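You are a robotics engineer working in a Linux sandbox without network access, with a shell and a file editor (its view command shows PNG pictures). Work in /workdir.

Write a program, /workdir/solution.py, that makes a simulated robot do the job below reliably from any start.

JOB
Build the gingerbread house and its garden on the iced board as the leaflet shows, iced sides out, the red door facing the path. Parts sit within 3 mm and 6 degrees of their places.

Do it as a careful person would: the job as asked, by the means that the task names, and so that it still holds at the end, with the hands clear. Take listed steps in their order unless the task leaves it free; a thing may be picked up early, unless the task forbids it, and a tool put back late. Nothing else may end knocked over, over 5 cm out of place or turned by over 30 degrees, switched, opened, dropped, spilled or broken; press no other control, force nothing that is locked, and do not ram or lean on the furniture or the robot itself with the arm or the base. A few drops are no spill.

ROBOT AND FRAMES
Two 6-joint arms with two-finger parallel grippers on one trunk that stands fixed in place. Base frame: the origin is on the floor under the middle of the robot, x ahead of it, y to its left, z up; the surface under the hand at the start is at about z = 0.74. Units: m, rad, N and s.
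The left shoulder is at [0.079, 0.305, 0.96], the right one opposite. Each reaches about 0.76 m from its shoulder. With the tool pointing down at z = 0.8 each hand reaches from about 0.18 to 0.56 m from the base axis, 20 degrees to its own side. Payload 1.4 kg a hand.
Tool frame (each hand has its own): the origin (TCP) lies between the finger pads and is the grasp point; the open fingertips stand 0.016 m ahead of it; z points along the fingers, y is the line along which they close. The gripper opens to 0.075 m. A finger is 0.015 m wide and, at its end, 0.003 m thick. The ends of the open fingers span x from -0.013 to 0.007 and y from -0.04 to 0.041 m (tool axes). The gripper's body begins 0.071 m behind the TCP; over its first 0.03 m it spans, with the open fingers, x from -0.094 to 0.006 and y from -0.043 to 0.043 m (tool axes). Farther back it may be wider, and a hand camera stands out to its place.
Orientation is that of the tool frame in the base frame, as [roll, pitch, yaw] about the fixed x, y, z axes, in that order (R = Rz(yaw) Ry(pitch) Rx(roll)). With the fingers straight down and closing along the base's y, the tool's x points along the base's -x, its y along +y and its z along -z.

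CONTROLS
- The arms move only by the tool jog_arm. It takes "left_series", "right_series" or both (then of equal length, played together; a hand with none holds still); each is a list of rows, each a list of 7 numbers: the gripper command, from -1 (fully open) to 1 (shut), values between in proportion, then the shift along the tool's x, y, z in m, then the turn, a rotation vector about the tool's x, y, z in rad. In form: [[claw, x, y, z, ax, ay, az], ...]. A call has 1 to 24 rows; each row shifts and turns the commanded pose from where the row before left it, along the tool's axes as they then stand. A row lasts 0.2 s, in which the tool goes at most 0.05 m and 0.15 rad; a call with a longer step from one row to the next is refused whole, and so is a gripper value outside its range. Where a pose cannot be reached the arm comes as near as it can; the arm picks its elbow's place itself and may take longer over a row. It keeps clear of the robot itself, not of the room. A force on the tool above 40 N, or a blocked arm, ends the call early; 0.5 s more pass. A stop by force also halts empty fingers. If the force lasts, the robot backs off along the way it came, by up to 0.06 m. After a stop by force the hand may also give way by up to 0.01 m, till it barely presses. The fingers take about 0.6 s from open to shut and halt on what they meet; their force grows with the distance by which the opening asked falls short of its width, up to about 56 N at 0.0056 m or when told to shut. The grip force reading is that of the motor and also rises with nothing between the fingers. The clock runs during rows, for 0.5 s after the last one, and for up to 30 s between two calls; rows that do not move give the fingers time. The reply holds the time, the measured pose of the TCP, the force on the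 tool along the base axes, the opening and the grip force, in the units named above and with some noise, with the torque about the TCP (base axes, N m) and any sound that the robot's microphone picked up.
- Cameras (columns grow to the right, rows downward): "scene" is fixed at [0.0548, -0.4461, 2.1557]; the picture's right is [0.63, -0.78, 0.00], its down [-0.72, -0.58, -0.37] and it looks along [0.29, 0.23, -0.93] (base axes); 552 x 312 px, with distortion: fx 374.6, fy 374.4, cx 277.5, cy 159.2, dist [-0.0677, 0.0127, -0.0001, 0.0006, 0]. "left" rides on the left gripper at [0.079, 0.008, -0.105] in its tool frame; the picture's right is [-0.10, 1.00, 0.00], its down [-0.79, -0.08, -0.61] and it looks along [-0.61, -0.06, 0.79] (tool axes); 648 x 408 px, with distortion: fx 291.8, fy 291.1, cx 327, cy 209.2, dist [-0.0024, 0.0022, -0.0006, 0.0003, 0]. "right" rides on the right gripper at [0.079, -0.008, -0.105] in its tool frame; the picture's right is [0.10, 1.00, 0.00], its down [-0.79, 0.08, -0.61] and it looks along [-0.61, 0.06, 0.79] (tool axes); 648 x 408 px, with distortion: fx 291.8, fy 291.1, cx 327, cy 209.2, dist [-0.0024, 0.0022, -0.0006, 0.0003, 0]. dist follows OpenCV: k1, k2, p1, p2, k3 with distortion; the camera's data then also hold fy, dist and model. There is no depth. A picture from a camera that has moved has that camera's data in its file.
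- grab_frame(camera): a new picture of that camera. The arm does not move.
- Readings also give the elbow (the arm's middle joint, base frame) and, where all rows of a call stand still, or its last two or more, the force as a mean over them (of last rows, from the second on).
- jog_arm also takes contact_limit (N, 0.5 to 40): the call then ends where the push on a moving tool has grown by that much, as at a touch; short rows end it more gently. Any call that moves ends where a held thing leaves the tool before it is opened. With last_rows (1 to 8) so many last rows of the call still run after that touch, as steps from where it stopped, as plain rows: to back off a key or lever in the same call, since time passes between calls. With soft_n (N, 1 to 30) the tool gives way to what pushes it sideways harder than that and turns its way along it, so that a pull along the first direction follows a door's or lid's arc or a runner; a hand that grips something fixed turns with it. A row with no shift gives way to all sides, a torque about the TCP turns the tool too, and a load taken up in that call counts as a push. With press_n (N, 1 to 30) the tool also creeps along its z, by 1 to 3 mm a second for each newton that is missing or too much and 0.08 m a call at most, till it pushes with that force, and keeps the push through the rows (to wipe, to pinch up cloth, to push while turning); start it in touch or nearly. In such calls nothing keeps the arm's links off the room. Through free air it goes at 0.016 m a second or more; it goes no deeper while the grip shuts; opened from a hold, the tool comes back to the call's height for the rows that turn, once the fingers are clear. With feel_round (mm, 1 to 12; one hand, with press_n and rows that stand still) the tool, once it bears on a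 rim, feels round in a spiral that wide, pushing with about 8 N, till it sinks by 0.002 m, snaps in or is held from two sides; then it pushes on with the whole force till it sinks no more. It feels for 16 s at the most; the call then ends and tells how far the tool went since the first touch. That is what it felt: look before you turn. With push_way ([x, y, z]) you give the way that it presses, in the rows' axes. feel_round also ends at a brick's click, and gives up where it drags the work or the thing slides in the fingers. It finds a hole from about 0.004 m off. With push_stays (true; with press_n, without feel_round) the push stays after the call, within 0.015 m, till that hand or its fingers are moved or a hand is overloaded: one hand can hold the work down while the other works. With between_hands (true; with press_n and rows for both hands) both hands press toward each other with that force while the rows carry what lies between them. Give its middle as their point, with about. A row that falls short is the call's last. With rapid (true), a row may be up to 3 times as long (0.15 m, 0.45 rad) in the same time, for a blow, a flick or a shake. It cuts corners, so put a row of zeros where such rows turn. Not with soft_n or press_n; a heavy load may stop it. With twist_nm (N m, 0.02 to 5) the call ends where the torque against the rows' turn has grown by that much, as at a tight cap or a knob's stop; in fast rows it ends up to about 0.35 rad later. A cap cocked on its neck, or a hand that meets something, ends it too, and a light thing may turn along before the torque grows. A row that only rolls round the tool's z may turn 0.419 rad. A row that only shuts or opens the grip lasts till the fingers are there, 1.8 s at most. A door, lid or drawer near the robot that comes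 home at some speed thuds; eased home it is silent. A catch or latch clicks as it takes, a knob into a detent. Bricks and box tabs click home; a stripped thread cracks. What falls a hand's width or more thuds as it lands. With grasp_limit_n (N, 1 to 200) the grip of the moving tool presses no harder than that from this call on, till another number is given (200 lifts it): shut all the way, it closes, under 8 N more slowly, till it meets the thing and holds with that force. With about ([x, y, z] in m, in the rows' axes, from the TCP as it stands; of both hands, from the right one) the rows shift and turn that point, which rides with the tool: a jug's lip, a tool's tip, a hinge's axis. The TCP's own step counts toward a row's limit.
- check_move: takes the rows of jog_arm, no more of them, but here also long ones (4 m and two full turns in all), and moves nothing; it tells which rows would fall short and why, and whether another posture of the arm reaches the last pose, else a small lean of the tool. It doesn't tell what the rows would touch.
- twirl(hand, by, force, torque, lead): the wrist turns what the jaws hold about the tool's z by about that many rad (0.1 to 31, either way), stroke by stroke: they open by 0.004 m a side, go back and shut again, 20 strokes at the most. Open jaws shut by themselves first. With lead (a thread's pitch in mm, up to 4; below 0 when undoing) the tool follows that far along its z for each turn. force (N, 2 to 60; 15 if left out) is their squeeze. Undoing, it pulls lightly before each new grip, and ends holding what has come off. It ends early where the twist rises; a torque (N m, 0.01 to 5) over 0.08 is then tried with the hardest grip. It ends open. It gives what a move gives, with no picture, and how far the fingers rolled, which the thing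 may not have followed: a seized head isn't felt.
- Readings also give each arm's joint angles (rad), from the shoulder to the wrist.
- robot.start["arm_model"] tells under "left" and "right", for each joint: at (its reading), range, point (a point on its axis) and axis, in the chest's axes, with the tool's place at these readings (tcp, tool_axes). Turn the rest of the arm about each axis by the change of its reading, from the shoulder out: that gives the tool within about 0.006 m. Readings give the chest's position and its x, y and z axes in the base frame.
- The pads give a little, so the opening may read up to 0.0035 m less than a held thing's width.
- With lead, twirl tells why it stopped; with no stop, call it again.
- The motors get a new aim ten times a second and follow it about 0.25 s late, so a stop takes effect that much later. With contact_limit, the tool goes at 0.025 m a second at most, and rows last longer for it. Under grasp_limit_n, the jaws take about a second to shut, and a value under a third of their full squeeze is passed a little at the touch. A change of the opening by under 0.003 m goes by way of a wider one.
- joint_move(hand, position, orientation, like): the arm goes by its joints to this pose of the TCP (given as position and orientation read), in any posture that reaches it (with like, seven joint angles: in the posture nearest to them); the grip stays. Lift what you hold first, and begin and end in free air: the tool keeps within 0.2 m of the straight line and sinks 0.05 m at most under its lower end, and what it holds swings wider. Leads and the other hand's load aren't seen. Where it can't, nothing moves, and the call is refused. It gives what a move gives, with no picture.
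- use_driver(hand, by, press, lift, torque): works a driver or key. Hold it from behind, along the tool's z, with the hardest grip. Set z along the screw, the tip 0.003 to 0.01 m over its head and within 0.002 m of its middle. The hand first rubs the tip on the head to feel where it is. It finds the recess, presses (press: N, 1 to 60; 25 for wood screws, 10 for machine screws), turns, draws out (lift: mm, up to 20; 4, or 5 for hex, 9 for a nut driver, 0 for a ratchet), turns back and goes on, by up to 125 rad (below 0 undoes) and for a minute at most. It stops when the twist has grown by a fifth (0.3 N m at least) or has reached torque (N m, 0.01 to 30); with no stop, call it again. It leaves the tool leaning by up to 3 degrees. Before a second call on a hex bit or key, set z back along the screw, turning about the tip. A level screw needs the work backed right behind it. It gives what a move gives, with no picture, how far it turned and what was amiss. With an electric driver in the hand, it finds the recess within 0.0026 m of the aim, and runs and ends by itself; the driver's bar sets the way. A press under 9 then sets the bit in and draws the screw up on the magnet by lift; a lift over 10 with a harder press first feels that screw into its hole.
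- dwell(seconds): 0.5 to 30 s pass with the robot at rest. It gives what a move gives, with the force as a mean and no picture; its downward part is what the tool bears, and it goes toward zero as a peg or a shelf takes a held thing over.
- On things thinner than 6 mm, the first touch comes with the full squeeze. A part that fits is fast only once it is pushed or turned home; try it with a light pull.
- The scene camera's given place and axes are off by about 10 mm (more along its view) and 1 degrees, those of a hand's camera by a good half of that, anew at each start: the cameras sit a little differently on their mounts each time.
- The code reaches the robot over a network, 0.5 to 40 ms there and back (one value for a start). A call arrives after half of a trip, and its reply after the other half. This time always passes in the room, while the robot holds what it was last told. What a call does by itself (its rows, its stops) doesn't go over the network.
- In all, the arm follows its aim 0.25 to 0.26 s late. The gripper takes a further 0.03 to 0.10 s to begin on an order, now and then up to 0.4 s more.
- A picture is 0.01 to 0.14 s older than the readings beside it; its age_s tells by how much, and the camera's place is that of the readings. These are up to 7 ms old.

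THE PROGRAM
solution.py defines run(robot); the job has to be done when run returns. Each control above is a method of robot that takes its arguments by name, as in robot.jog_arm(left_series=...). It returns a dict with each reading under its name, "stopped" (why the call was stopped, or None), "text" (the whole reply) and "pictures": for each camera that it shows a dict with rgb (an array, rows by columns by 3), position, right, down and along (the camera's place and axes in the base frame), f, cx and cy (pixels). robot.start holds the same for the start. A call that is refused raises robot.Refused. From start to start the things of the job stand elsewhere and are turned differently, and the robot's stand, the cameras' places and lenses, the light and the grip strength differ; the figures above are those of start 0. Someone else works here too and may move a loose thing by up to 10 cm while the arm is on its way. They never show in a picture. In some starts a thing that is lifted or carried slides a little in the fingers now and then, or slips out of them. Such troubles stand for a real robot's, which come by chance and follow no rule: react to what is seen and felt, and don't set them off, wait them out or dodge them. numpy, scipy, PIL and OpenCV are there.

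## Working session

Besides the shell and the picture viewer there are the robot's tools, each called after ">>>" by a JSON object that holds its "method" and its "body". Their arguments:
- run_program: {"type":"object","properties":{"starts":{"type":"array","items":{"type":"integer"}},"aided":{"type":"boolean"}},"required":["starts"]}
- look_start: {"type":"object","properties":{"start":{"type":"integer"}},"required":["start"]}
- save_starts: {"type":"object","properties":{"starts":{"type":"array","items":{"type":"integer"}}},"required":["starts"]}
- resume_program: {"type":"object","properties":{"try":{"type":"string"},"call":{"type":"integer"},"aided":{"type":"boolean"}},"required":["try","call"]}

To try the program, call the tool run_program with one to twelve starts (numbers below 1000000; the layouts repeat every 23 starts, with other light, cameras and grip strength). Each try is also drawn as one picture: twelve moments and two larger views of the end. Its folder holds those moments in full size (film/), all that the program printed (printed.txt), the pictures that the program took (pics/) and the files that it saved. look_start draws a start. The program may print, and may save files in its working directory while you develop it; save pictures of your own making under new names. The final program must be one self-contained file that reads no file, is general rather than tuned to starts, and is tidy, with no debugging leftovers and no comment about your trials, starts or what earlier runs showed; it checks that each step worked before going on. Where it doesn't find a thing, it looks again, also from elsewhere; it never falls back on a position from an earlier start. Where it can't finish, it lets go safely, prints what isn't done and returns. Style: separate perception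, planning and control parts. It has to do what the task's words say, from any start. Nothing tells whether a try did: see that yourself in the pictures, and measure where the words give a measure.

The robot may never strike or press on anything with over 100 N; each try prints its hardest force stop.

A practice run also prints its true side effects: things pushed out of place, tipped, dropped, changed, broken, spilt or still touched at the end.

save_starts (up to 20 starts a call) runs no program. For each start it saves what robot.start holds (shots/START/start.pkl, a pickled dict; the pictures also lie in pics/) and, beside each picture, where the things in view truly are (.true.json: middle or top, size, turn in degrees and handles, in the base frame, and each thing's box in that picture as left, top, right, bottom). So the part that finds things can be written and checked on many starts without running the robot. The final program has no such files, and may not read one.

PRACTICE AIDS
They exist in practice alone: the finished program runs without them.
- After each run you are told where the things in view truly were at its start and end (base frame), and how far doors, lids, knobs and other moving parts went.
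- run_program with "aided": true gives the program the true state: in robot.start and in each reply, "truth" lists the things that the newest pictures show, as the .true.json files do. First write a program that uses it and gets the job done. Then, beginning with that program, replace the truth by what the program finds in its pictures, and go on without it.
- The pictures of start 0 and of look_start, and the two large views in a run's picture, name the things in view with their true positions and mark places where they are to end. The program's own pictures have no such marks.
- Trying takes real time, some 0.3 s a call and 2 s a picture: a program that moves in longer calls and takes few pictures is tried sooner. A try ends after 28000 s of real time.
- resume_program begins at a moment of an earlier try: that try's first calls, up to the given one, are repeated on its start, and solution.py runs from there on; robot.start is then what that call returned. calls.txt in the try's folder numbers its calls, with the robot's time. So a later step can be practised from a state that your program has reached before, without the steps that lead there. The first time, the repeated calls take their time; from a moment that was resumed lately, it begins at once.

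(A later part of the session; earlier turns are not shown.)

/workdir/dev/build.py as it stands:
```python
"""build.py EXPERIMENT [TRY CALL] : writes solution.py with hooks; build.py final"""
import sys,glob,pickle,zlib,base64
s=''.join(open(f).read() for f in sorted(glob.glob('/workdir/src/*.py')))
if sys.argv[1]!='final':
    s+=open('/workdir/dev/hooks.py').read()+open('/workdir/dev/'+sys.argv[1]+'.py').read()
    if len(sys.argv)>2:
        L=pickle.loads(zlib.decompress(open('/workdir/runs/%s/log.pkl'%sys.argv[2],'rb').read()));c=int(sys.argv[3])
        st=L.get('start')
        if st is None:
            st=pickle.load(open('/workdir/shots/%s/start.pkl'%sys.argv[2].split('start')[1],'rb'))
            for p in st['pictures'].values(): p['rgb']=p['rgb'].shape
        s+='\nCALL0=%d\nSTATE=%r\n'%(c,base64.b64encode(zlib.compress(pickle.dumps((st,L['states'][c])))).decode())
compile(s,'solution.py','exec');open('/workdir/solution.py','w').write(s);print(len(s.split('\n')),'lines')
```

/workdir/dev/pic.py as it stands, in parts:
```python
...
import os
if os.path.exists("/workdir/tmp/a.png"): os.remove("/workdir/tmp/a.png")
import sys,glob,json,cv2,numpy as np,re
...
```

```bash
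cd /workdir && cat src/70_motion.py && diff -r tmp/src_053 src | head -150
```

```text
# ============================================================================
# Control: moving soft arms with friction in their joints
# ============================================================================

FRICTION = np.array([0.005, 0.014, 0.009, 0.0095, 0.008, 0.007])  # lag of each joint, rad
HOLDING = 1.6  # the least squeeze, in N, at which the fingers count as holding something
STRAIN = 0.055  # a tool that lags by this much pushes with some 10 N


def in_rows(start, goals):
    """Poses that lead through the goals in steps short enough for a row."""
    poses = [start]
    for goal in goals:
        step = offset(poses[-1], goal)
        poses += list(between(poses[-1], goal, int(max(norm(step[:3]) / 0.045, norm(step[3:]) / 0.14)) + 1))
    return poses[1:]


class Drive:
    """Moves one arm. Joints lag their command by their friction, which it makes up for."""

    def __init__(self, robot, world, arm, drives):
        self.robot, self.world, self.arm, self.drives = robot, world, arm, drives
        self.command = arm.read_pose(arm.joints)
        self.grip = float(1 - 2 * min(arm.opening / FULL_OPENING, 1))
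        self.droop = np.zeros(6)

    def send(self, postures, grip=None):
        """Command the postures, one a row, and then a row in which only the grip may change."""
        grip = self.grip if grip is None else grip
        poses = in_rows(self.command, self.arm.read_pose(postures))
        poses.append(poses[-1])
        while poses:
            poses = self.play(poses[:24], grip) + poses[24:]

    def play(self, poses, grip):
        """One call; returns the poses that remain if a merely light hold has ended it early."""
        rows = [[self.grip] + offset(a, b).tolist() for a, b in zip([self.command] + poses, poses)]
        rows[-1][0] = grip
        try:
            reply = self.robot.jog_arm(**{self.arm.name + "_series": rows})
        except self.robot.Refused as refusal:
            raise Stuck("the %s arm would not move: %s" % (self.arm.name, refusal))
        self.grip = grip
        for arm in self.world.arms:
            arm.take_reading(reply)
        self.command, cut_short = poses[-1], "out of reach" in reply["text"]
        for drive in self.drives.values() if reply["stopped"] or cut_short else ():
            drive.regain()
        if any(arm.held and arm.squeeze < HOLDING for arm in self.world.arms):
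            raise Stuck("a piece has slipped out of the fingers")
        if cut_short:
            raise Stuck("the %s arm cannot get there" % self.arm.name)
        if not reply["stopped"]:
            return []
        if "held thing" not in reply["stopped"]:
            raise Stuck("the %s arm was stopped: %s" % (self.arm.name, reply["stopped"]))
        nearest = np.argmin([norm(offset(self.command, pose) * np.repeat((1, 0.2), 3)) for pose in poses])
        return in_rows(self.command, poses[nearest:])

    def regain(self):
        """Set the command anew to where the arm is, after a call that may have left it elsewhere."""
        arm = self.arm
        self.command = arm.read_pose(arm.joints)
        with contextlib.suppress(self.robot.Refused):
            arm.take_reading(self.robot.joint_move(
                hand=arm.name, position=self.command[:3, 3].tolist(), like=arm.angles,
                orientation=Rotation.from_matrix(self.command[:3, :3]).as_euler("xyz").tolist()))

    def lag(self):
        return self.arm.read_joints(self.command) - self.arm.joints - self.droop

    def learn(self, change):
        """After a free move, what lag is not friction is droop; a stretched arm lags for other reasons."""
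        moved = (np.abs(change) > 0.012) & (self.arm.joints[2] > 0.7)
        self.droop += 0.25 * moved * np.clip(self.lag() - FRICTION * np.sign(change), -0.012, 0.012)

    def leg(self, a, b, obstacles):
        """Postures for the rows from a to b: slow near things, and towards both ends."""
        line = joint_line(a, b, 0.02)
        done = np.abs(line - a).max(axis=1)
        pace = np.minimum(np.interp(self.arm.boxes(line).gap(obstacles), (0.005, 0.035), (0.025, 0.09)),
                          0.025 + 0.7 * np.minimum(done, done[-1] - done))
        rows = np.r_[0, np.cumsum(2 * np.diff(done) / (pace[1:] + pace[:-1]))]
        shares = np.interp(np.linspace(0, rows[-1], int(rows[-1]) + 2)[1:], rows, np.linspace(0, 1, len(line)))
        return a + np.outer(shares, b - a) + self.droop + FRICTION * np.clip((b - a) / 0.003, -1, 1)

    def travel(self, path):
        """Go through postures in the free air."""
        obstacles = self.world.around(self.arm)
        legs = [(a, b) for a, b in zip([self.arm.joints] + path, path) if np.abs(b - a).max() > 0.002]
        if legs:
            self.send(np.concatenate([self.leg(a, b, obstacles) for a, b in legs]))
            self.learn(legs[-1][1] - legs[-1][0])

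    def glide(self, *goals, pace=0.012, free=True, load=0.0):
        """Move the true tool straight through poses nearby, by the pace in each row."""
        arm, poses, ways = self.arm, [self.arm.tool.pose], []
        for goal in goals:
            step = offset(poses[-1], goal)
            count = int(max(norm(step[:3]), 0.2 * norm(step[3:])) / pace) + 1
            poses += list(between(poses[-1], goal, count))
            ways += [count] * count
        changes = arm.solve(np.array(poses))
        ways = np.clip(np.diff(changes, axis=0) * np.array(ways)[:, None] / 0.0015, -1, 1)
        backlash = arm.flaws.values[12:] * np.abs(ways) * (np.sign(ways) - arm.slack_side)
        before, rest = arm.joints, arm.joints + self.droop + load
        self.send(rest + np.r_[0.8 * FRICTION * ways[:1], changes[1:] - changes[0] + backlash + FRICTION * ways])
        if free and len(goals) == 1:
            self.learn(arm.joints - before)

    def settle(self, goal, spots, tolerance, tries=4):
        """Glide until spots on the tool are where the goal puts them; returns by how much they miss.

        A stretched arm tends to overshoot, so less is asked with each try."""
        for attempt in range(tries):
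            if misfit(self.arm.tool.pose, goal, spots) < tolerance * (1 + 0.3 * attempt):
                break
            self.glide(goal)
        return misfit(self.arm.tool.pose, goal, spots)

    def draw_back(self):
        self.glide(self.arm.tool.pose @ shift(z=-STAND_OFF), pace=0.008, free=False)

    def jaws(self, width):
        """The jaws shake the joints loose, so the arm is first relieved of what it still lags."""
        self.send([self.arm.joints + 0.5 * self.droop], float(np.clip(1 - 2 * width / FULL_OPENING, -1, 1)))

    def prepare(self, width):
        """The jaws step by whole millimetres from where they stand, so they start from shut."""
        self.jaws(0.0)
        self.jaws(width)

    def pinch(self, width, firmly):
        """Biscuits shatter under a firm squeeze: for them, ask for just a little less than the width."""
        self.jaws((width / MM // 2 * 2 + 0.4 - 2 * firmly) * MM)
        return self.arm.squeeze > HOLDING

    def push(self, goal, stride):
        """Glide in strides against a load that the joints give way to; returns the share of the way made."""
        arm, start = self.arm, self.arm.tool.pose
        move, done = offset(start, goal), 0.0
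        length = norm(move[:3])
        for _ in range(int(length / stride) + 10):
            if done > length - 0.002 or norm(offset(arm.read_pose(arm.joints), self.command)[:3]) > STRAIN:
                break
            self.press_on(start @ nudge(move * min((done + stride) / length, 1)))
            done = offset(start, arm.tool.pose)[:3] @ move[:3] / length
        return done / length

    def press_on(self, goal):
        """Glide on, keeping up the force that the joints already bear beyond their friction."""
        lag = self.lag()
        self.glide(goal, pace=0.004, free=False, load=lag - np.clip(lag, -FRICTION, FRICTION))
diff -r tmp/src_053/55_world.py src/55_world.py
191c191
<         return self.match([view], arm.fingers, arm.fingers, NORMAL)
---
>         return self.match([view], arm.fingers, arm.fingers, ROUGH)
diff -r tmp/src_053/70_motion.py src/70_motion.py
41,42c41,46
<         rows[-1][0] = self.grip = grip
<         reply = self.robot.jog_arm(**{self.arm.name + "_series": rows})
---
>         rows[-1][0] = grip
>         try:
>             reply = self.robot.jog_arm(**{self.arm.name + "_series": rows})
>         except self.robot.Refused as refusal:
>             raise Stuck("the %s arm would not move: %s" % (self.arm.name, refusal))
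>         self.grip = grip
111,113c115,119
<         """Glide until spots on the tool are where the goal puts them; returns by how much they miss."""
<         for _ in range(tries):
<             if misfit(self.arm.tool.pose, goal, spots) < tolerance:
---
>         """Glide until spots on the tool are where the goal puts them; returns by how much they miss.
> 
>         A stretched arm tends to overshoot, so less is asked with each try."""
>         for attempt in range(tries):
>             if misfit(self.arm.tool.pose, goal, spots) < tolerance * (1 + 0.3 * attempt):
diff -r tmp/src_053/80_task.py src/80_task.py
184c184
<         drive = self.drives[arm]
---
>         drive, limit = self.drives[arm], 0.0028 if body.name == "stick" else 0.004
189c189
<         if not look(FINE) or drive.settle(body.pose @ grasp.poses, PADS, 0.0012, 5) > 0.004:
---
>         if not look(FINE) or drive.settle(body.pose @ grasp.poses, PADS, 0.0012, 6) > limit:
321d320
<         self.note("seen", seating.misses())
359d357
<             self.note("peck", seating.misses())
439,441d436
<     def note(self, word, misses):
<         pass
< 
451d445
<         self.note("placed", place.miss(place.piece)[None])
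493c487
<         route = self.route = self.plan(place)
---
>         route = self.plan(place)
```

```bash
cd /workdir && python3 dev/build.py final && python3 -c "
import ast,sys,re
s=open('solution.py').read()
t=ast.parse(s)
print('max line',max(len(l) for l in s.split('\n')))
names=set()
for n in ast.walk(t):
    if isinstance(n,(ast.FunctionDef,ast.ClassDef)): names.add(n.name)
for n in t.body:
    if isinstance(n,ast.Assign):
        for x in n.targets:
            for y in ast.walk(x):
                if isinstance(y,ast.Name): names.add(y.id)
    if isinstance(n,(ast.Import,ast.ImportFrom)):
        for a in n.names: names.add((a.asname or a.name).split('.')[0])
for n in sorted(names):
    if len(re.findall(r'\b'+n+r'\b',s))<2: print('unused',n)
import builtins
import importlib.util
sp=importlib.util.spec_from_file_location('sol','solution.py');m=importlib.util.module_from_spec(sp);sp.loader.exec_module(m)
import symtable
def walk(tb):
    for sy in tb.get_symbols():
        if sy.is_global() and sy.is_referenced() and not hasattr(m,sy.get_name()) and not hasattr(builtins,sy.get_name()): print('undefined',sy.get_name(),tb.get_name())
    for c in tb.get_children(): walk(c)
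walk(symtable.symtable(s,'s','exec'))
"; grep -n "note(\|open(\|truth\|debug" solution.py | head
```

```text
3008 lines
max line 122
unused __getitem__
unused __len__
undefined kind top
undefined spots top
undefined k top
```

>>> {"method": "run_program", "body": {"starts": [101,102,103,104,105,106,107,108,109,110,111,112]}}

```text
start 101: the program ran to its end; ended at 1167 s after 722 calls; force stops 0; side effects: none; picture: runs/054_start101/film.png
truly, at the start (base frame, m): gingerbread door gable middle [0.639, 0.426, 0.806], turned -80.0 degrees; gingerbread window gable middle [0.663, 0.286, 0.806], turned -80.0 degrees; gingerbread side wall middle [0.532, 0.407, 0.775], turned -80.0 degrees; gingerbread side wall middle [0.557, 0.268, 0.775], turned -80.0 degrees; gingerbread roof panel middle [0.586, 0.417, 0.79], turned -80.0 degrees; gingerbread roof panel middle [0.61, 0.277, 0.79], turned -80.0 degrees; peppermint stick middle [0.534, -0.298, 0.771], turned 14.0 degrees; tall gingerbread tree middle [0.467, -0.234, 0.791], turned -76.0 degrees; small gingerbread tree middle [0.484, -0.306, 0.781], turned -76.0 degrees; gingerbread fence middle [0.414, -0.245, 0.769], turned -76.0 degrees; gingerbread fence middle [0.432, -0.321, 0.769], turned -76.0 degrees; candy cane middle [0.447, -0.384, 0.784], turned -76.0 degrees; candy cane middle [0.502, -0.381, 0.784], turned -76.0 degrees; garden piece rack middle [0.483, -0.31, 0.755], turned -76.0 degrees; wall panel rack middle [0.598, 0.347, 0.749], turned -80.0 degrees
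truly, at the end (base frame, m): gingerbread door gable middle [0.5, 0.0, 0.815], turned -90.0 degrees; gingerbread window gable middle [0.579, -0.001, 0.814], turned 90.0 degrees; gingerbread side wall middle [0.539, 0.041, 0.795], turned -180.0 degrees; gingerbread side wall middle [0.539, -0.043, 0.795], turned 0.0 degrees; gingerbread roof panel middle [0.54, 0.034, 0.845], turned 180.0 degrees; gingerbread roof panel middle [0.54, -0.035, 0.845], turned 0.0 degrees; peppermint stick middle [0.54, 0.0, 0.88], turned -91.0 degrees; tall gingerbread tree middle [0.46, 0.088, 0.799], turned -89.0 degrees; small gingerbread tree middle [0.46, -0.088, 0.789], turned -91.0 degrees; gingerbread fence middle [0.413, 0.057, 0.777], turned -90.0 degrees; gingerbread fence middle [0.413, -0.058, 0.777], turned -90.0 degrees; candy cane middle [0.451, 0.045, 0.792], turned 89.0 degrees; candy cane middle [0.451, -0.045, 0.792], turned -91.0 degrees; garden piece rack middle [0.483, -0.31, 0.755], turned -77.0 degrees
Trying again: the right hand does not get round the stick.
The house and its garden are built.

start 102: the program ran to its end; ended at 1353 s after 831 calls; force stops 0; side effects: none; picture: runs/054_start102/film.png
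truly, at the start (base frame, m): gingerbread door gable middle [0.653, 0.336, 0.806], turned -102.0 degrees; gingerbread window gable middle [0.623, 0.197, 0.806], turned -102.0 degrees; gingerbread side wall middle [0.547, 0.359, 0.775], turned -102.0 degrees; gingerbread side wall middle [0.517, 0.22, 0.775], turned -102.0 degrees; gingerbread roof panel middle [0.6, 0.347, 0.79], turned -102.0 degrees; gingerbread roof panel middle [0.57, 0.209, 0.79], turned -102.0 degrees; peppermint stick middle [0.438, -0.349, 0.771], turned -4.0 degrees; tall gingerbread tree middle [0.393, -0.268, 0.791], turned -94.0 degrees; small gingerbread tree middle [0.389, -0.342, 0.781], turned -94.0 degrees; gingerbread fence middle [0.34, -0.262, 0.769], turned -94.0 degrees; gingerbread fence middle [0.335, -0.34, 0.769], turned -94.0 degrees; candy cane middle [0.33, -0.405, 0.784], turned -94.0 degrees; candy cane middle [0.384, -0.419, 0.784], turned -94.0 degrees; garden piece rack middle [0.386, -0.346, 0.755], turned -94.0 degrees; iced house board middle [0.505, -0.05, 0.753], turned -90.0 degrees; wall panel rack middle [0.585, 0.278, 0.749], turned -102.0 degrees
truly, at the end (base frame, m): gingerbread door gable middle [0.5, -0.05, 0.814], turned -91.0 degrees; gingerbread window gable middle [0.58, -0.05, 0.814], turned 90.0 degrees; gingerbread side wall middle [0.541, -0.008, 0.795], turned -180.0 degrees; gingerbread side wall middle [0.54, -0.092, 0.795], turned 0.0 degrees; gingerbread roof panel middle [0.541, -0.084, 0.845], turned -1.0 degrees; gingerbread roof panel middle [0.541, -0.016, 0.845], turned 179.0 degrees; peppermint stick middle [0.541, -0.05, 0.88], turned 89.0 degrees; tall gingerbread tree middle [0.46, 0.038, 0.799], turned -89.0 degrees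; small gingerbread tree middle [0.46, -0.138, 0.789], turned -90.0 degrees; gingerbread fence middle [0.413, 0.008, 0.777], turned -90.0 degrees; gingerbread fence middle [0.413, -0.108, 0.777], turned -90.0 degrees; candy cane middle [0.451, -0.005, 0.792], turned 89.0 degrees; candy cane middle [0.451, -0.095, 0.792], turned -90.0 degrees; garden piece rack middle [0.388, -0.346, 0.755], turned -94.0 degrees
Trying again: the left hand does not get round the door gable.
Trying again: the left hand does not get round the door gable.
The house and its garden are built.

start 103: the program ran to its end; ended at 1274 s after 841 calls; force stops 0; side effects: none; picture: runs/054_start103/film.png
truly, at the start (base frame, m): gingerbread door gable middle [0.551, 0.471, 0.806], turned -89.0 degrees; gingerbread window gable middle [0.553, 0.329, 0.806], turned -89.0 degrees; gingerbread side wall middle [0.443, 0.47, 0.775], turned -89.0 degrees; gingerbread side wall middle [0.445, 0.328, 0.775], turned -89.0 degrees; gingerbread roof panel middle [0.497, 0.47, 0.79], turned -89.0 degrees; gingerbread roof panel middle [0.499, 0.328, 0.79], turned -89.0 degrees; peppermint stick middle [0.545, -0.266, 0.771], turned 9.0 degrees; tall gingerbread tree middle [0.483, -0.198, 0.791], turned -81.0 degrees; small gingerbread tree middle [0.495, -0.271, 0.781], turned -81.0 degrees; gingerbread fence middle [0.429, -0.204, 0.769], turned -81.0 degrees; gingerbread fence middle [0.442, -0.281, 0.769], turned -81.0 degrees; candy cane middle [0.453, -0.345, 0.784], turned -81.0 degrees; candy cane middle [0.508, -0.346, 0.784], turned -81.0 degrees; wall panel rack middle [0.498, 0.399, 0.749], turned -89.0 degrees; garden piece rack middle [0.494, -0.275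, 0.755], turned -81.0 degrees
truly, at the end (base frame, m): gingerbread door gable middle [0.5, 0.05, 0.814], turned -90.0 degrees; gingerbread window gable middle [0.58, 0.049, 0.814], turned 90.0 degrees; gingerbread side wall middle [0.541, 0.091, 0.795], turned 180.0 degrees; gingerbread side wall middle [0.541, 0.007, 0.795], turned 0.0 degrees; gingerbread roof panel middle [0.541, 0.015, 0.845], turned 0.0 degrees; gingerbread roof panel middle [0.54, 0.084, 0.845], turned 180.0 degrees; peppermint stick middle [0.542, 0.049, 0.88], turned 88.0 degrees; tall gingerbread tree middle [0.46, 0.138, 0.799], turned -89.0 degrees; small gingerbread tree middle [0.46, -0.037, 0.789], turned -91.0 degrees; gingerbread fence middle [0.413, 0.108, 0.777], turned -90.0 degrees; gingerbread fence middle [0.413, -0.008, 0.777], turned -90.0 degrees; candy cane middle [0.451, 0.095, 0.792], turned 90.0 degrees; candy cane middle [0.451, 0.005, 0.792], turned -91.0 degrees; garden piece rack middle [0.492, -0.275, 0.755], turned -81.0 degrees; wall panel rack middle [0.498, 0.399, 0.749], turned -89.0 degrees
Trying again: the right cane does not go in.
The house and its garden are built.

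start 104: the program ran to its end; ended at 1298 s after 832 calls; force stops 0; side effects: none; picture: runs/054_start104/film.png
truly, at the start (base frame, m): gingerbread door gable middle [0.408, 0.36, 0.806], turned -74.0 degrees; gingerbread window gable middle [0.446, 0.224, 0.806], turned -74.0 degrees; gingerbread side wall middle [0.304, 0.331, 0.775], turned -74.0 degrees; gingerbread side wall middle [0.342, 0.194, 0.775], turned -74.0 degrees; gingerbread roof panel middle [0.356, 0.346, 0.79], turned -74.0 degrees; gingerbread roof panel middle [0.394, 0.209, 0.79], turned -74.0 degrees; peppermint stick middle [0.613, -0.374, 0.771], turned -5.0 degrees; tall gingerbread tree middle [0.569, -0.292, 0.791], turned -95.0 degrees; small gingerbread tree middle [0.563, -0.366, 0.781], turned -95.0 degrees; gingerbread fence middle [0.516, -0.286, 0.769], turned -95.0 degrees; gingerbread fence middle [0.509, -0.364, 0.769], turned -95.0 degrees; candy cane middle [0.504, -0.428, 0.784], turned -95.0 degrees; candy cane middle [0.557, -0.443, 0.784], turned -95.0 degrees; wall panel rack middle [0.375, 0.277, 0.749], turned -74.0 degrees; garden piece rack middle [0.561, -0.37, 0.755], turned -95.0 degrees
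truly, at the end (base frame, m): gingerbread door gable middle [0.501, -0.05, 0.815], turned -90.0 degrees; gingerbread window gable middle [0.58, -0.05, 0.814], turned 90.0 degrees; gingerbread side wall middle [0.541, -0.008, 0.795], turned 180.0 degrees; gingerbread side wall middle [0.541, -0.092, 0.795], turned 0.0 degrees; gingerbread roof panel middle [0.539, -0.084, 0.845], turned 0.0 degrees; gingerbread roof panel middle [0.541, -0.016, 0.845], turned -180.0 degrees; peppermint stick middle [0.54, -0.05, 0.88], turned -90.0 degrees; tall gingerbread tree middle [0.46, 0.038, 0.799], turned -90.0 degrees; small gingerbread tree middle [0.46, -0.137, 0.789], turned -91.0 degrees; gingerbread fence middle [0.413, -0.108, 0.777], turned -90.0 degrees; gingerbread fence middle [0.413, 0.008, 0.777], turned -90.0 degrees; candy cane middle [0.452, -0.005, 0.792], turned 89.0 degrees; candy cane middle [0.451, -0.095, 0.792], turned -90.0 degrees; wall panel rack middle [0.375, 0.277, 0.749], turned -74.0 degrees
The house and its garden are built.

start 105: the program ran to its end; ended at 1081 s after 699 calls; force stops 0; side effects: none; picture: runs/054_start105/film.png
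truly, at the start (base frame, m): gingerbread door gable middle [0.475, 0.388, 0.806], turned -65.0 degrees; gingerbread window gable middle [0.535, 0.259, 0.806], turned -65.0 degrees; gingerbread side wall middle [0.377, 0.342, 0.775], turned -65.0 degrees; gingerbread side wall middle [0.437, 0.214, 0.775], turned -65.0 degrees; gingerbread roof panel middle [0.426, 0.365, 0.79], turned -65.0 degrees; gingerbread roof panel middle [0.486, 0.236, 0.79], turned -65.0 degrees; peppermint stick middle [0.503, -0.372, 0.771], turned -4.0 degrees; tall gingerbread tree middle [0.459, -0.291, 0.791], turned -94.0 degrees; small gingerbread tree middle [0.454, -0.364, 0.781], turned -94.0 degrees; gingerbread fence middle [0.406, -0.285, 0.769], turned -94.0 degrees; gingerbread fence middle [0.4, -0.362, 0.769], turned -94.0 degrees; candy cane middle [0.395, -0.427, 0.784], turned -94.0 degrees; candy cane middle [0.448, -0.441, 0.784], turned -94.0 degrees; wall panel rack middle [0.456, 0.301, 0.749], turned -65.0 degrees; garden piece rack middle [0.452, -0.368, 0.755], turned -94.0 degrees
truly, at the end (base frame, m): gingerbread door gable middle [0.5, -0.05, 0.815], turned -89.0 degrees; gingerbread window gable middle [0.579, -0.051, 0.815], turned 90.0 degrees; gingerbread side wall middle [0.539, -0.008, 0.795], turned -180.0 degrees; gingerbread side wall middle [0.54, -0.093, 0.795], turned 0.0 degrees; gingerbread roof panel middle [0.54, -0.016, 0.845], turned 180.0 degrees; gingerbread roof panel middle [0.54, -0.085, 0.845], turned 0.0 degrees; peppermint stick middle [0.539, -0.051, 0.88], turned 93.0 degrees; tall gingerbread tree middle [0.46, 0.038, 0.799], turned -89.0 degrees; small gingerbread tree middle [0.46, -0.138, 0.789], turned -91.0 degrees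; gingerbread fence middle [0.413, 0.008, 0.777], turned -90.0 degrees; gingerbread fence middle [0.413, -0.108, 0.777], turned -90.0 degrees; candy cane middle [0.451, -0.005, 0.792], turned 89.0 degrees; candy cane middle [0.451, -0.095, 0.792], turned -91.0 degrees; garden piece rack middle [0.451, -0.368, 0.755], turned -94.0 degrees; wall panel rack middle [0.456, 0.301, 0.749], turned -65.0 degrees
The house and its garden are built.

start 106: the program ran to its end; ended at 893 s after 595 calls; force stops 0; side effects: none; picture: runs/054_start106/film.png
truly, at the start (base frame, m): gingerbread door gable middle [0.461, 0.336, 0.806], turned -97.0 degrees; gingerbread window gable middle [0.445, 0.195, 0.806], turned -97.0 degrees; gingerbread side wall middle [0.354, 0.348, 0.775], turned -97.0 degrees; gingerbread side wall middle [0.337, 0.207, 0.775], turned -97.0 degrees; gingerbread roof panel middle [0.407, 0.342, 0.79], turned -97.0 degrees; gingerbread roof panel middle [0.391, 0.201, 0.79], turned -97.0 degrees; peppermint stick middle [0.427, -0.332, 0.771], turned -4.0 degrees; tall gingerbread tree middle [0.383, -0.251, 0.791], turned -94.0 degrees; small gingerbread tree middle [0.378, -0.325, 0.781], turned -94.0 degrees; gingerbread fence middle [0.329, -0.245, 0.769], turned -94.0 degrees; gingerbread fence middle [0.324, -0.323, 0.769], turned -94.0 degrees; candy cane middle [0.319, -0.388, 0.784], turned -94.0 degrees; candy cane middle [0.372, -0.401, 0.784], turned -94.0 degrees; garden piece rack middle [0.376, -0.329, 0.755], turned -94.0 degrees; wall panel rack middle [0.399, 0.272, 0.749], turned -97.0 degrees; iced house board middle [0.505, -0.05, 0.753], turned -90.0 degrees
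truly, at the end (base frame, m): gingerbread door gable middle [0.5, -0.049, 0.815], turned -90.0 degrees; gingerbread window gable middle [0.58, -0.049, 0.814], turned 90.0 degrees; gingerbread side wall middle [0.541, -0.091, 0.795], turned 0.0 degrees; gingerbread side wall middle [0.54, -0.008, 0.795], turned -180.0 degrees; gingerbread roof panel middle [0.54, -0.084, 0.845], turned 0.0 degrees; gingerbread roof panel middle [0.54, -0.015, 0.845], turned -180.0 degrees; peppermint stick middle [0.54, -0.049, 0.88], turned -90.0 degrees; tall gingerbread tree middle [0.46, 0.039, 0.799], turned -90.0 degrees; small gingerbread tree middle [0.46, -0.138, 0.789], turned -91.0 degrees; gingerbread fence middle [0.413, 0.008, 0.777], turned -89.0 degrees; gingerbread fence middle [0.413, -0.108, 0.777], turned -90.0 degrees; candy cane middle [0.451, -0.005, 0.792], turned 89.0 degrees; candy cane middle [0.451, -0.095, 0.792], turned -91.0 degrees; garden piece rack middle [0.378, -0.329, 0.755], turned -94.0 degrees; wall panel rack middle [0.399, 0.272, 0.749], turned -97.0 degrees
The house and its garden are built.

start 107: the program ran to its end; ended at 902 s after 597 calls; force stops 0; side effects: none; picture: runs/054_start107/film.png
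truly, at the start (base frame, m): gingerbread door gable middle [0.431, 0.365, 0.806], turned -82.0 degrees; gingerbread window gable middle [0.452, 0.225, 0.806], turned -82.0 degrees; gingerbread side wall middle [0.325, 0.35, 0.775], turned -82.0 degrees; gingerbread side wall middle [0.345, 0.209, 0.775], turned -82.0 degrees; gingerbread roof panel middle [0.378, 0.357, 0.79], turned -82.0 degrees; gingerbread roof panel middle [0.399, 0.217, 0.79], turned -82.0 degrees; peppermint stick middle [0.52, -0.383, 0.771], turned -3.0 degrees; tall gingerbread tree middle [0.474, -0.302, 0.791], turned -93.0 degrees; small gingerbread tree middle [0.47, -0.376, 0.781], turned -93.0 degrees; gingerbread fence middle [0.421, -0.297, 0.769], turned -93.0 degrees; gingerbread fence middle [0.416, -0.375, 0.769], turned -93.0 degrees; candy cane middle [0.412, -0.44, 0.784], turned -93.0 degrees; candy cane middle [0.466, -0.453, 0.784], turned -93.0 degrees; wall panel rack middle [0.388, 0.287, 0.749], turned -82.0 degrees; garden piece rack middle [0.468, -0.38, 0.755], turned -93.0 degrees
truly, at the end (base frame, m): gingerbread door gable middle [0.5, -0.05, 0.815], turned -90.0 degrees; gingerbread window gable middle [0.58, -0.051, 0.814], turned 90.0 degrees; gingerbread side wall middle [0.54, -0.009, 0.795], turned 180.0 degrees; gingerbread side wall middle [0.541, -0.093, 0.795], turned -1.0 degrees; gingerbread roof panel middle [0.54, -0.085, 0.845], turned -1.0 degrees; gingerbread roof panel middle [0.541, -0.016, 0.845], turned 179.0 degrees; peppermint stick middle [0.54, -0.05, 0.88], turned 90.0 degrees; tall gingerbread tree middle [0.46, 0.039, 0.799], turned -90.0 degrees; small gingerbread tree middle [0.46, -0.138, 0.789], turned -91.0 degrees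; gingerbread fence middle [0.413, 0.008, 0.777], turned -90.0 degrees; gingerbread fence middle [0.413, -0.108, 0.777], turned -90.0 degrees; candy cane middle [0.451, -0.005, 0.792], turned 89.0 degrees; candy cane middle [0.451, -0.095, 0.792], turned -90.0 degrees; wall panel rack middle [0.388, 0.287, 0.749], turned -82.0 degrees; garden piece rack middle [0.467, -0.38, 0.755], turned -93.0 degrees
The house and its garden are built.

start 108: the program ran to its end; ended at 372 s after 220 calls; force stops 0; side effects: none; picture: runs/054_start108/film.png
truly, at the start (base frame, m): gingerbread door gable middle [0.564, 0.227, 0.806], turned -113.0 degrees; gingerbread window gable middle [0.509, 0.096, 0.806], turned -113.0 degrees; gingerbread side wall middle [0.465, 0.269, 0.775], turned -113.0 degrees; gingerbread side wall middle [0.41, 0.138, 0.775], turned -113.0 degrees; gingerbread roof panel middle [0.515, 0.248, 0.79], turned -113.0 degrees; gingerbread roof panel middle [0.46, 0.117, 0.79], turned -113.0 degrees; peppermint stick middle [0.553, -0.478, 0.771], turned 3.0 degrees; tall gingerbread tree middle [0.499, -0.403, 0.791], turned -87.0 degrees; small gingerbread tree middle [0.502, -0.477, 0.781], turned -87.0 degrees; gingerbread fence middle [0.445, -0.403, 0.769], turned -87.0 degrees; gingerbread fence middle [0.449, -0.481, 0.769], turned -87.0 degrees; candy cane middle [0.452, -0.546, 0.784], turned -87.0 degrees; candy cane middle [0.506, -0.553, 0.784], turned -87.0 degrees; wall panel rack middle [0.487, 0.182, 0.749], turned -113.0 degrees; garden piece rack middle [0.501, -0.481, 0.755], turned -87.0 degrees
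truly, at the end (base frame, m): gingerbread door gable middle [0.55, -0.15, 0.815], turned -90.0 degrees; gingerbread window gable middle [0.63, -0.15, 0.815], turned 90.0 degrees; gingerbread side wall middle [0.465, 0.269, 0.775], turned -113.0 degrees; gingerbread side wall middle [0.396, 0.107, 0.784], turned -114.0 degrees; gingerbread roof panel middle [0.515, 0.248, 0.79], turned -113.0 degrees; gingerbread roof panel middle [0.46, 0.117, 0.79], turned -113.0 degrees; peppermint stick middle [0.553, -0.478, 0.771], turned 3.0 degrees; tall gingerbread tree middle [0.499, -0.403, 0.791], turned -87.0 degrees; small gingerbread tree middle [0.502, -0.477, 0.781], turned -87.0 degrees; gingerbread fence middle [0.445, -0.403, 0.769], turned -87.0 degrees; gingerbread fence middle [0.449, -0.481, 0.769], turned -87.0 degrees; candy cane middle [0.452, -0.546, 0.784], turned -87.0 degrees; candy cane middle [0.506, -0.553, 0.784], turned -87.0 degrees
Trying again: a piece has slipped out of the fingers.
Trying again: the left hand does not see the wall.
Trying again: the left hand does not see the wall.
Trying again: the left hand does not see the wall.
Trying again: the left hand does not see the wall.
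Trying again: the left hand does not see the wall.
Trying again: the left hand does not see the wall.
Trying again: the left hand does not see the wall.
Not done: left wall, right wall, left roof, right roof, ridge, left cane, right cane, left tree, right tree, left fence, right fence.

start 109: the program ran to its end; ended at 1314 s after 844 calls; force stops 0; side effects: none; picture: runs/054_start109/film.png
truly, at the start (base frame, m): gingerbread door gable middle [0.557, 0.309, 0.806], turned -74.0 degrees; gingerbread window gable middle [0.595, 0.172, 0.806], turned -74.0 degrees; gingerbread side wall middle [0.453, 0.28, 0.775], turned -74.0 degrees; gingerbread side wall middle [0.491, 0.143, 0.775], turned -74.0 degrees; gingerbread roof panel middle [0.505, 0.295, 0.79], turned -74.0 degrees; gingerbread roof panel middle [0.543, 0.158, 0.79], turned -74.0 degrees; peppermint stick middle [0.596, -0.403, 0.771], turned -14.0 degrees; tall gingerbread tree middle [0.566, -0.315, 0.791], turned -104.0 degrees; small gingerbread tree middle [0.548, -0.387, 0.781], turned -104.0 degrees; gingerbread fence middle [0.514, -0.3, 0.769], turned -104.0 degrees; gingerbread fence middle [0.495, -0.375, 0.769], turned -104.0 degrees; candy cane middle [0.48, -0.438, 0.784], turned -104.0 degrees; candy cane middle [0.529, -0.461, 0.784], turned -104.0 degrees; wall panel rack middle [0.524, 0.226, 0.749], turned -74.0 degrees; garden piece rack middle [0.545, -0.39, 0.755], turned -104.0 degrees
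truly, at the end (base frame, m): gingerbread door gable middle [0.55, -0.1, 0.814], turned -89.0 degrees; gingerbread window gable middle [0.63, -0.099, 0.814], turned 91.0 degrees; gingerbread side wall middle [0.59, -0.058, 0.795], turned 180.0 degrees; gingerbread side wall middle [0.591, -0.141, 0.795], turned 0.0 degrees; gingerbread roof panel middle [0.59, -0.065, 0.845], turned -180.0 degrees; gingerbread roof panel middle [0.59, -0.134, 0.845], turned 0.0 degrees; peppermint stick middle [0.591, -0.1, 0.88], turned -91.0 degrees; tall gingerbread tree middle [0.51, -0.011, 0.799], turned -91.0 degrees; small gingerbread tree middle [0.51, -0.188, 0.789], turned -91.0 degrees; gingerbread fence middle [0.463, -0.158, 0.784], turned -90.0 degrees; gingerbread fence middle [0.463, -0.041, 0.777], turned -90.0 degrees; candy cane middle [0.501, -0.055, 0.792], turned 89.0 degrees; candy cane middle [0.501, -0.145, 0.792], turned -90.0 degrees
Trying again: the right hand does not see the wall.
The house and its garden are built.

start 110: the program ran to its end; ended at 1076 s after 683 calls; force stops 0; side effects: none; picture: runs/054_start110/film.png
truly, at the start (base frame, m): gingerbread door gable middle [0.543, 0.357, 0.806], turned -68.0 degrees; gingerbread window gable middle [0.597, 0.225, 0.806], turned -68.0 degrees; gingerbread side wall middle [0.443, 0.316, 0.775], turned -68.0 degrees; gingerbread side wall middle [0.497, 0.184, 0.775], turned -68.0 degrees; gingerbread roof panel middle [0.493, 0.336, 0.79], turned -68.0 degrees; gingerbread roof panel middle [0.547, 0.205, 0.79], turned -68.0 degrees; peppermint stick middle [0.568, -0.37, 0.771], turned -23.0 degrees; tall gingerbread tree middle [0.552, -0.279, 0.791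], turned -113.0 degrees; small gingerbread tree middle [0.523, -0.347, 0.781], turned -113.0 degrees; gingerbread fence middle [0.503, -0.256, 0.769], turned -113.0 degrees; gingerbread fence middle [0.473, -0.327, 0.769], turned -113.0 degrees; candy cane middle [0.447, -0.387, 0.784], turned -113.0 degrees; candy cane middle [0.493, -0.417, 0.784], turned -113.0 degrees; wall panel rack middle [0.52, 0.27, 0.749], turned -68.0 degrees; garden piece rack middle [0.52, -0.35, 0.755], turned -113.0 degrees
truly, at the end (base frame, m): gingerbread door gable middle [0.5, -0.05, 0.814], turned -90.0 degrees; gingerbread window gable middle [0.58, -0.05, 0.815], turned 90.0 degrees; gingerbread side wall middle [0.54, -0.008, 0.795], turned -180.0 degrees; gingerbread side wall middle [0.54, -0.092, 0.795], turned 0.0 degrees; gingerbread roof panel middle [0.541, -0.016, 0.845], turned 180.0 degrees; gingerbread roof panel middle [0.54, -0.084, 0.845], turned 0.0 degrees; peppermint stick middle [0.541, -0.05, 0.88], turned -85.0 degrees; tall gingerbread tree middle [0.46, 0.039, 0.799], turned -90.0 degrees; small gingerbread tree middle [0.46, -0.137, 0.789], turned -91.0 degrees; gingerbread fence middle [0.413, -0.108, 0.777], turned -90.0 degrees; gingerbread fence middle [0.413, 0.008, 0.777], turned -90.0 degrees; candy cane middle [0.451, -0.005, 0.792], turned 89.0 degrees; candy cane middle [0.451, -0.095, 0.792], turned -91.0 degrees
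The house and its garden are built.

start 111: the program ran to its end; ended at 390 s after 234 calls; force stops 0; side effects: none; picture: runs/054_start111/film.png
truly, at the start (base frame, m): gingerbread door gable middle [0.476, 0.324, 0.806], turned -105.0 degrees; gingerbread window gable middle [0.439, 0.187, 0.806], turned -105.0 degrees; gingerbread side wall middle [0.372, 0.353, 0.775], turned -105.0 degrees; gingerbread side wall middle [0.334, 0.216, 0.775], turned -105.0 degrees; gingerbread roof panel middle [0.424, 0.338, 0.79], turned -105.0 degrees; gingerbread roof panel middle [0.386, 0.202, 0.79], turned -105.0 degrees; peppermint stick middle [0.574, -0.386, 0.771], turned -4.0 degrees; tall gingerbread tree middle [0.529, -0.305, 0.791], turned -94.0 degrees; small gingerbread tree middle [0.524, -0.379, 0.781], turned -94.0 degrees; gingerbread fence middle [0.475, -0.3, 0.769], turned -94.0 degrees; gingerbread fence middle [0.47, -0.377, 0.769], turned -94.0 degrees; candy cane middle [0.466, -0.442, 0.784], turned -94.0 degrees; candy cane middle [0.519, -0.456, 0.784], turned -94.0 degrees; wall panel rack middle [0.405, 0.27, 0.749], turned -105.0 degrees; garden piece rack middle [0.522, -0.383, 0.755], turned -94.0 degrees; iced house board middle [0.555, -0.05, 0.753], turned -90.0 degrees
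truly, at the end (base frame, m): gingerbread door gable middle [0.55, -0.05, 0.815], turned -90.0 degrees; gingerbread window gable middle [0.63, -0.05, 0.815], turned 90.0 degrees; gingerbread side wall middle [0.376, 0.285, 0.761], turned -105.0 degrees; gingerbread side wall middle [0.59, -0.007, 0.795], turned -180.0 degrees; gingerbread roof panel middle [0.428, 0.337, 0.79], turned -105.0 degrees; gingerbread roof panel middle [0.39, 0.201, 0.79], turned -105.0 degrees; peppermint stick middle [0.574, -0.386, 0.771], turned -4.0 degrees; tall gingerbread tree middle [0.529, -0.305, 0.791], turned -94.0 degrees; small gingerbread tree middle [0.524, -0.379, 0.781], turned -94.0 degrees; gingerbread fence middle [0.475, -0.3, 0.769], turned -94.0 degrees; gingerbread fence middle [0.47, -0.377, 0.769], turned -94.0 degrees; candy cane middle [0.466, -0.442, 0.784], turned -94.0 degrees; candy cane middle [0.519, -0.456, 0.784], turned -94.0 degrees; wall panel rack middle [0.405, 0.27, 0.749], turned -105.0 degrees
Trying again: a piece has slipped out of the fingers.
Trying again: no way to bring the right wall to its place.
Trying again: no way to bring the right wall to its place.
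Trying again: no way to bring the right wall to its place.
Trying again: no way to bring the right wall to its place.
Trying again: no way to bring the right wall to its place.
Trying again: no way to bring the right wall to its place.
Trying again: no way to bring the right wall to its place.
Not done: right wall, left roof, right roof, ridge, left cane, right cane, left tree, right tree, left fence, right fence.

start 112: the program ran to its end; ended at 1136 s after 726 calls; force stops 0; side effects: none; picture: runs/054_start112/film.png
truly, at the start (base frame, m): gingerbread door gable middle [0.626, 0.292, 0.806], turned -100.0 degrees; gingerbread window gable middle [0.602, 0.152, 0.806], turned -100.0 degrees; gingerbread side wall middle [0.52, 0.31, 0.775], turned -100.0 degrees; gingerbread side wall middle [0.496, 0.17, 0.775], turned -100.0 degrees; gingerbread roof panel middle [0.573, 0.301, 0.79], turned -100.0 degrees; gingerbread roof panel middle [0.549, 0.161, 0.79], turned -100.0 degrees; peppermint stick middle [0.476, -0.377, 0.771], turned 8.0 degrees; tall gingerbread tree middle [0.415, -0.307, 0.791], turned -82.0 degrees; small gingerbread tree middle [0.426, -0.38, 0.781], turned -82.0 degrees; gingerbread fence middle [0.362, -0.312, 0.769], turned -82.0 degrees; gingerbread fence middle [0.373, -0.39, 0.769], turned -82.0 degrees; candy cane middle [0.382, -0.454, 0.784], turned -82.0 degrees; candy cane middle [0.437, -0.456, 0.784], turned -82.0 degrees; garden piece rack middle [0.424, -0.384, 0.755], turned -82.0 degrees; iced house board middle [0.505, -0.1, 0.753], turned -90.0 degrees; wall panel rack middle [0.561, 0.231, 0.749], turned -100.0 degrees
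truly, at the end (base frame, m): gingerbread door gable middle [0.5, -0.099, 0.814], turned -91.0 degrees; gingerbread window gable middle [0.58, -0.099, 0.814], turned 89.0 degrees; gingerbread side wall middle [0.54, -0.142, 0.795], turned 0.0 degrees; gingerbread side wall middle [0.541, -0.057, 0.795], turned -180.0 degrees; gingerbread roof panel middle [0.541, -0.134, 0.845], turned 0.0 degrees; gingerbread roof panel middle [0.541, -0.065, 0.845], turned 180.0 degrees; peppermint stick middle [0.541, -0.099, 0.88], turned -90.0 degrees; tall gingerbread tree middle [0.46, -0.011, 0.799], turned -89.0 degrees; small gingerbread tree middle [0.46, -0.187, 0.789], turned -91.0 degrees; gingerbread fence middle [0.413, -0.041, 0.777], turned -90.0 degrees; gingerbread fence middle [0.413, -0.158, 0.777], turned -91.0 degrees; candy cane middle [0.452, -0.055, 0.792], turned 89.0 degrees; candy cane middle [0.451, -0.145, 0.792], turned -90.0 degrees; garden piece rack middle [0.425, -0.384, 0.755], turned -82.0 degrees
The house and its garden are built.
```

View /workdir/runs/054_start108/film.png

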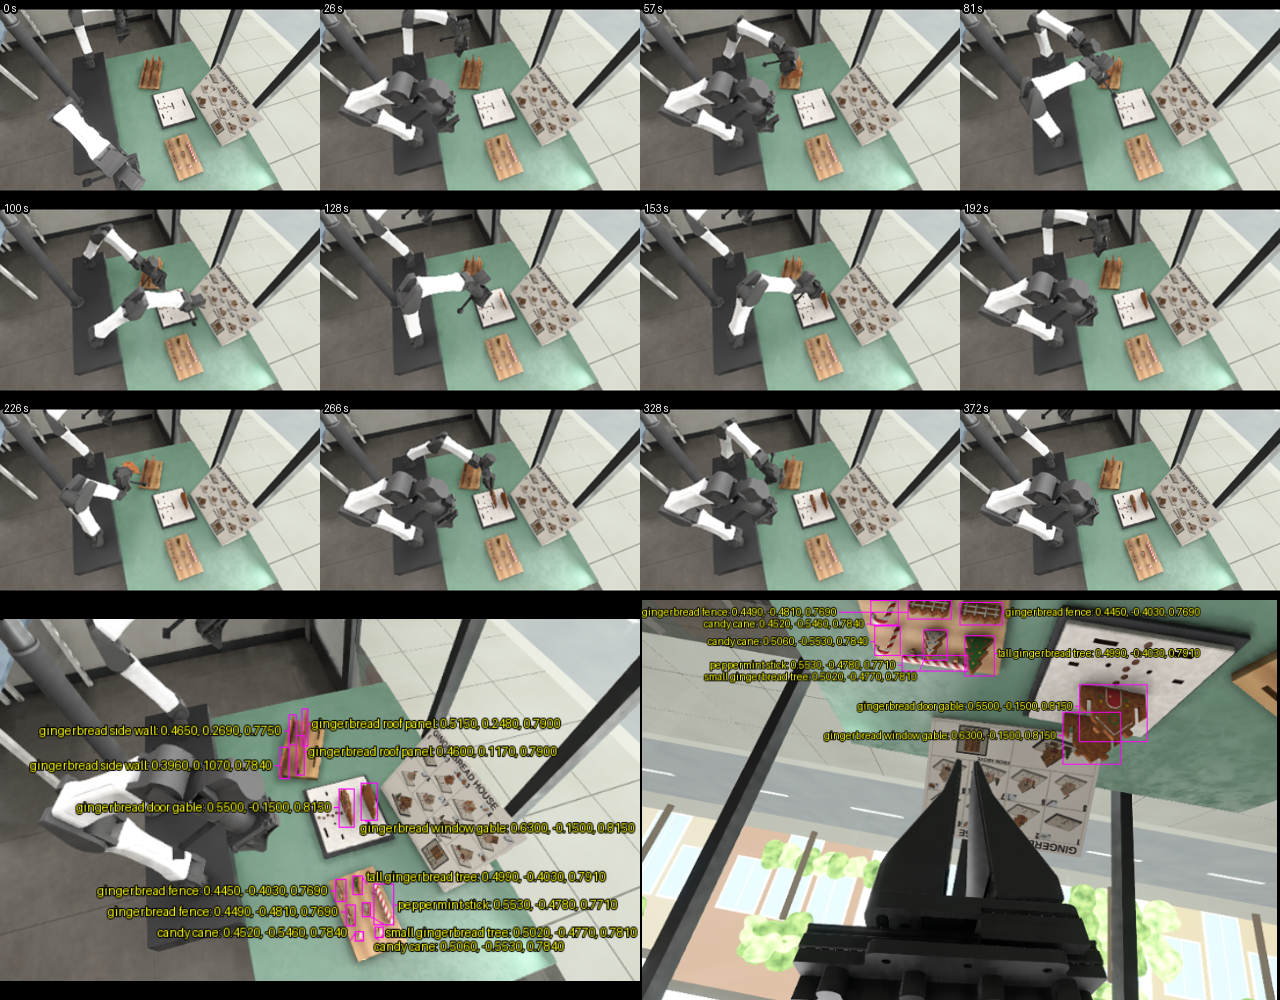

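```bash
cd /workdir; cp solution.py tmp/final_054.py; cp -r src tmp/src_054; ls runs/054_start108 runs/054_start108/film; ls runs/054_start108/pics | tail -30; sed -n 150,222p runs/054_start108/calls.txt | cut -c1-200
```

```text
runs/054_start108:
calls.txt
film
film.png
pics
printed.txt
solution.py

runs/054_start108/film:
00_0s.png
01_26s.png
02_57s.png
03_81s.png
04_100s.png
05_128s.png
06_153s.png
07_192s.png
08_226s.png
09_266s.png
10_328s.png
11_372s.png
207_left.json
207_left.png
213_left.json
213_left.png
215_left.json
215_left.png
219_left.json
219_left.png
221_left.json
221_left.png
225_left.json
225_left.png
227_left.json
227_left.png
232_left.json
232_left.png
234_left.json
234_left.png
238_left.json
238_left.png
240_left.json
240_left.png
244_left.json
244_left.png
246_left.json
246_left.png
251_left.json
251_left.png
253_left.json
253_left.png
150 280.8 s jog_arm
151 283.2 s jog_arm
152 283.2 s grab_frame
153 283.2 s grab_frame
154 289.5 s jog_arm
155 293.3 s jog_arm
156 294.6 s jog_arm
157 295.7 s jog_arm
158 295.8 s grab_frame
159 297.9 s jog_arm
160 297.9 s grab_frame
161 300.0 s jog_arm
162 300.0 s grab_frame
163 301.3 s jog_arm
164 302.5 s jog_arm
165 303.8 s jog_arm
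166 305.1 s jog_arm
167 306.4 s jog_arm
168 307.8 s jog_arm
169 310.1 s jog_arm
170 310.8 s joint_move
171 311.5 s joint_move
172 314.1 s jog_arm
173 315.4 s jog_arm
174 315.4 s grab_frame
175 323.8 s jog_arm
176 328.1 s jog_arm
177 329.5 s jog_arm
178 330.6 s jog_arm
179 330.6 s grab_frame
180 332.3 s jog_arm
181 332.4 s grab_frame
182 333.7 s jog_arm
183 334.9 s jog_arm
184 336.0 s jog_arm
185 336.0 s grab_frame
186 337.1 s jog_arm
187 337.1 s grab_frame
188 338.8 s jog_arm
189 339.9 s jog_arm
190 341.0 s jog_arm
191 341.1 s grab_frame
192 342.2 s jog_arm
193 342.2 s grab_frame
194 344.4 s jog_arm
195 345.6 s jog_arm
196 346.7 s jog_arm
197 346.7 s grab_frame
198 347.8 s jog_arm
199 347.9 s grab_frame
200 350.1 s jog_arm
201 351.2 s jog_arm
202 352.4 s jog_arm
203 352.4 s grab_frame
204 353.5 s jog_arm
205 353.5 s grab_frame
206 355.9 s jog_arm
207 357.1 s jog_arm
208 358.2 s jog_arm
209 358.2 s grab_frame
210 359.4 s jog_arm
211 359.4 s grab_frame
212 361.9 s jog_arm
213 363.0 s jog_arm
214 364.1 s jog_arm
215 364.1 s grab_frame
216 365.2 s jog_arm
217 365.3 s grab_frame
218 370.8 s jog_arm
219 371.5 s jog_arm
220 372.4 s jog_arm
```

```bash
cd /workdir && cat > dev/mont.py <<'E'
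"""mont.py RUN cols scale name... : montage of a run's pictures -> tmp/a.png"""
import sys,glob,cv2,numpy as np
run,cols,sc=sys.argv[1],int(sys.argv[2]),float(sys.argv[3])
ims=[]
for n in sys.argv[4:]:
    for f in sorted(glob.glob('/workdir/runs/%s/pics/%s_*.png'%(run,n.zfill(3)))):
        im=cv2.resize(cv2.imread(f),(int(648*sc),int(408*sc)),interpolation=cv2.INTER_CUBIC if sc>1 else cv2.INTER_AREA)
        cv2.putText(im,f.split('/')[-1][:-4],(4,16),0,0.5,(0,255,255),1);ims.append(im)
while len(ims)%cols: ims.append(ims[0]*0)
cv2.imwrite('/workdir/tmp/a.png',np.vstack([np.hstack(ims[i:i+cols]) for i in range(0,len(ims),cols)]))
E
ls runs/054_start108/pics | grep png | tail -24 | tr '\n' ' '; python3 dev/mont.py 054_start108 2 1 $(ls runs/054_start108/pics | grep png | tail -20 | head -8 | cut -c1-3)
```

```text
174_left.png 175_right.png 178_left.png 179_right.png 183_left.png 184_right.png 190_right.png 192_right.png 194_right.png 207_left.png 213_left.png 215_left.png 219_left.png 221_left.png 225_left.png 227_left.png 232_left.png 234_left.png 238_left.png 240_left.png 244_left.png 246_left.png 251_left.png 253_left.png 
```

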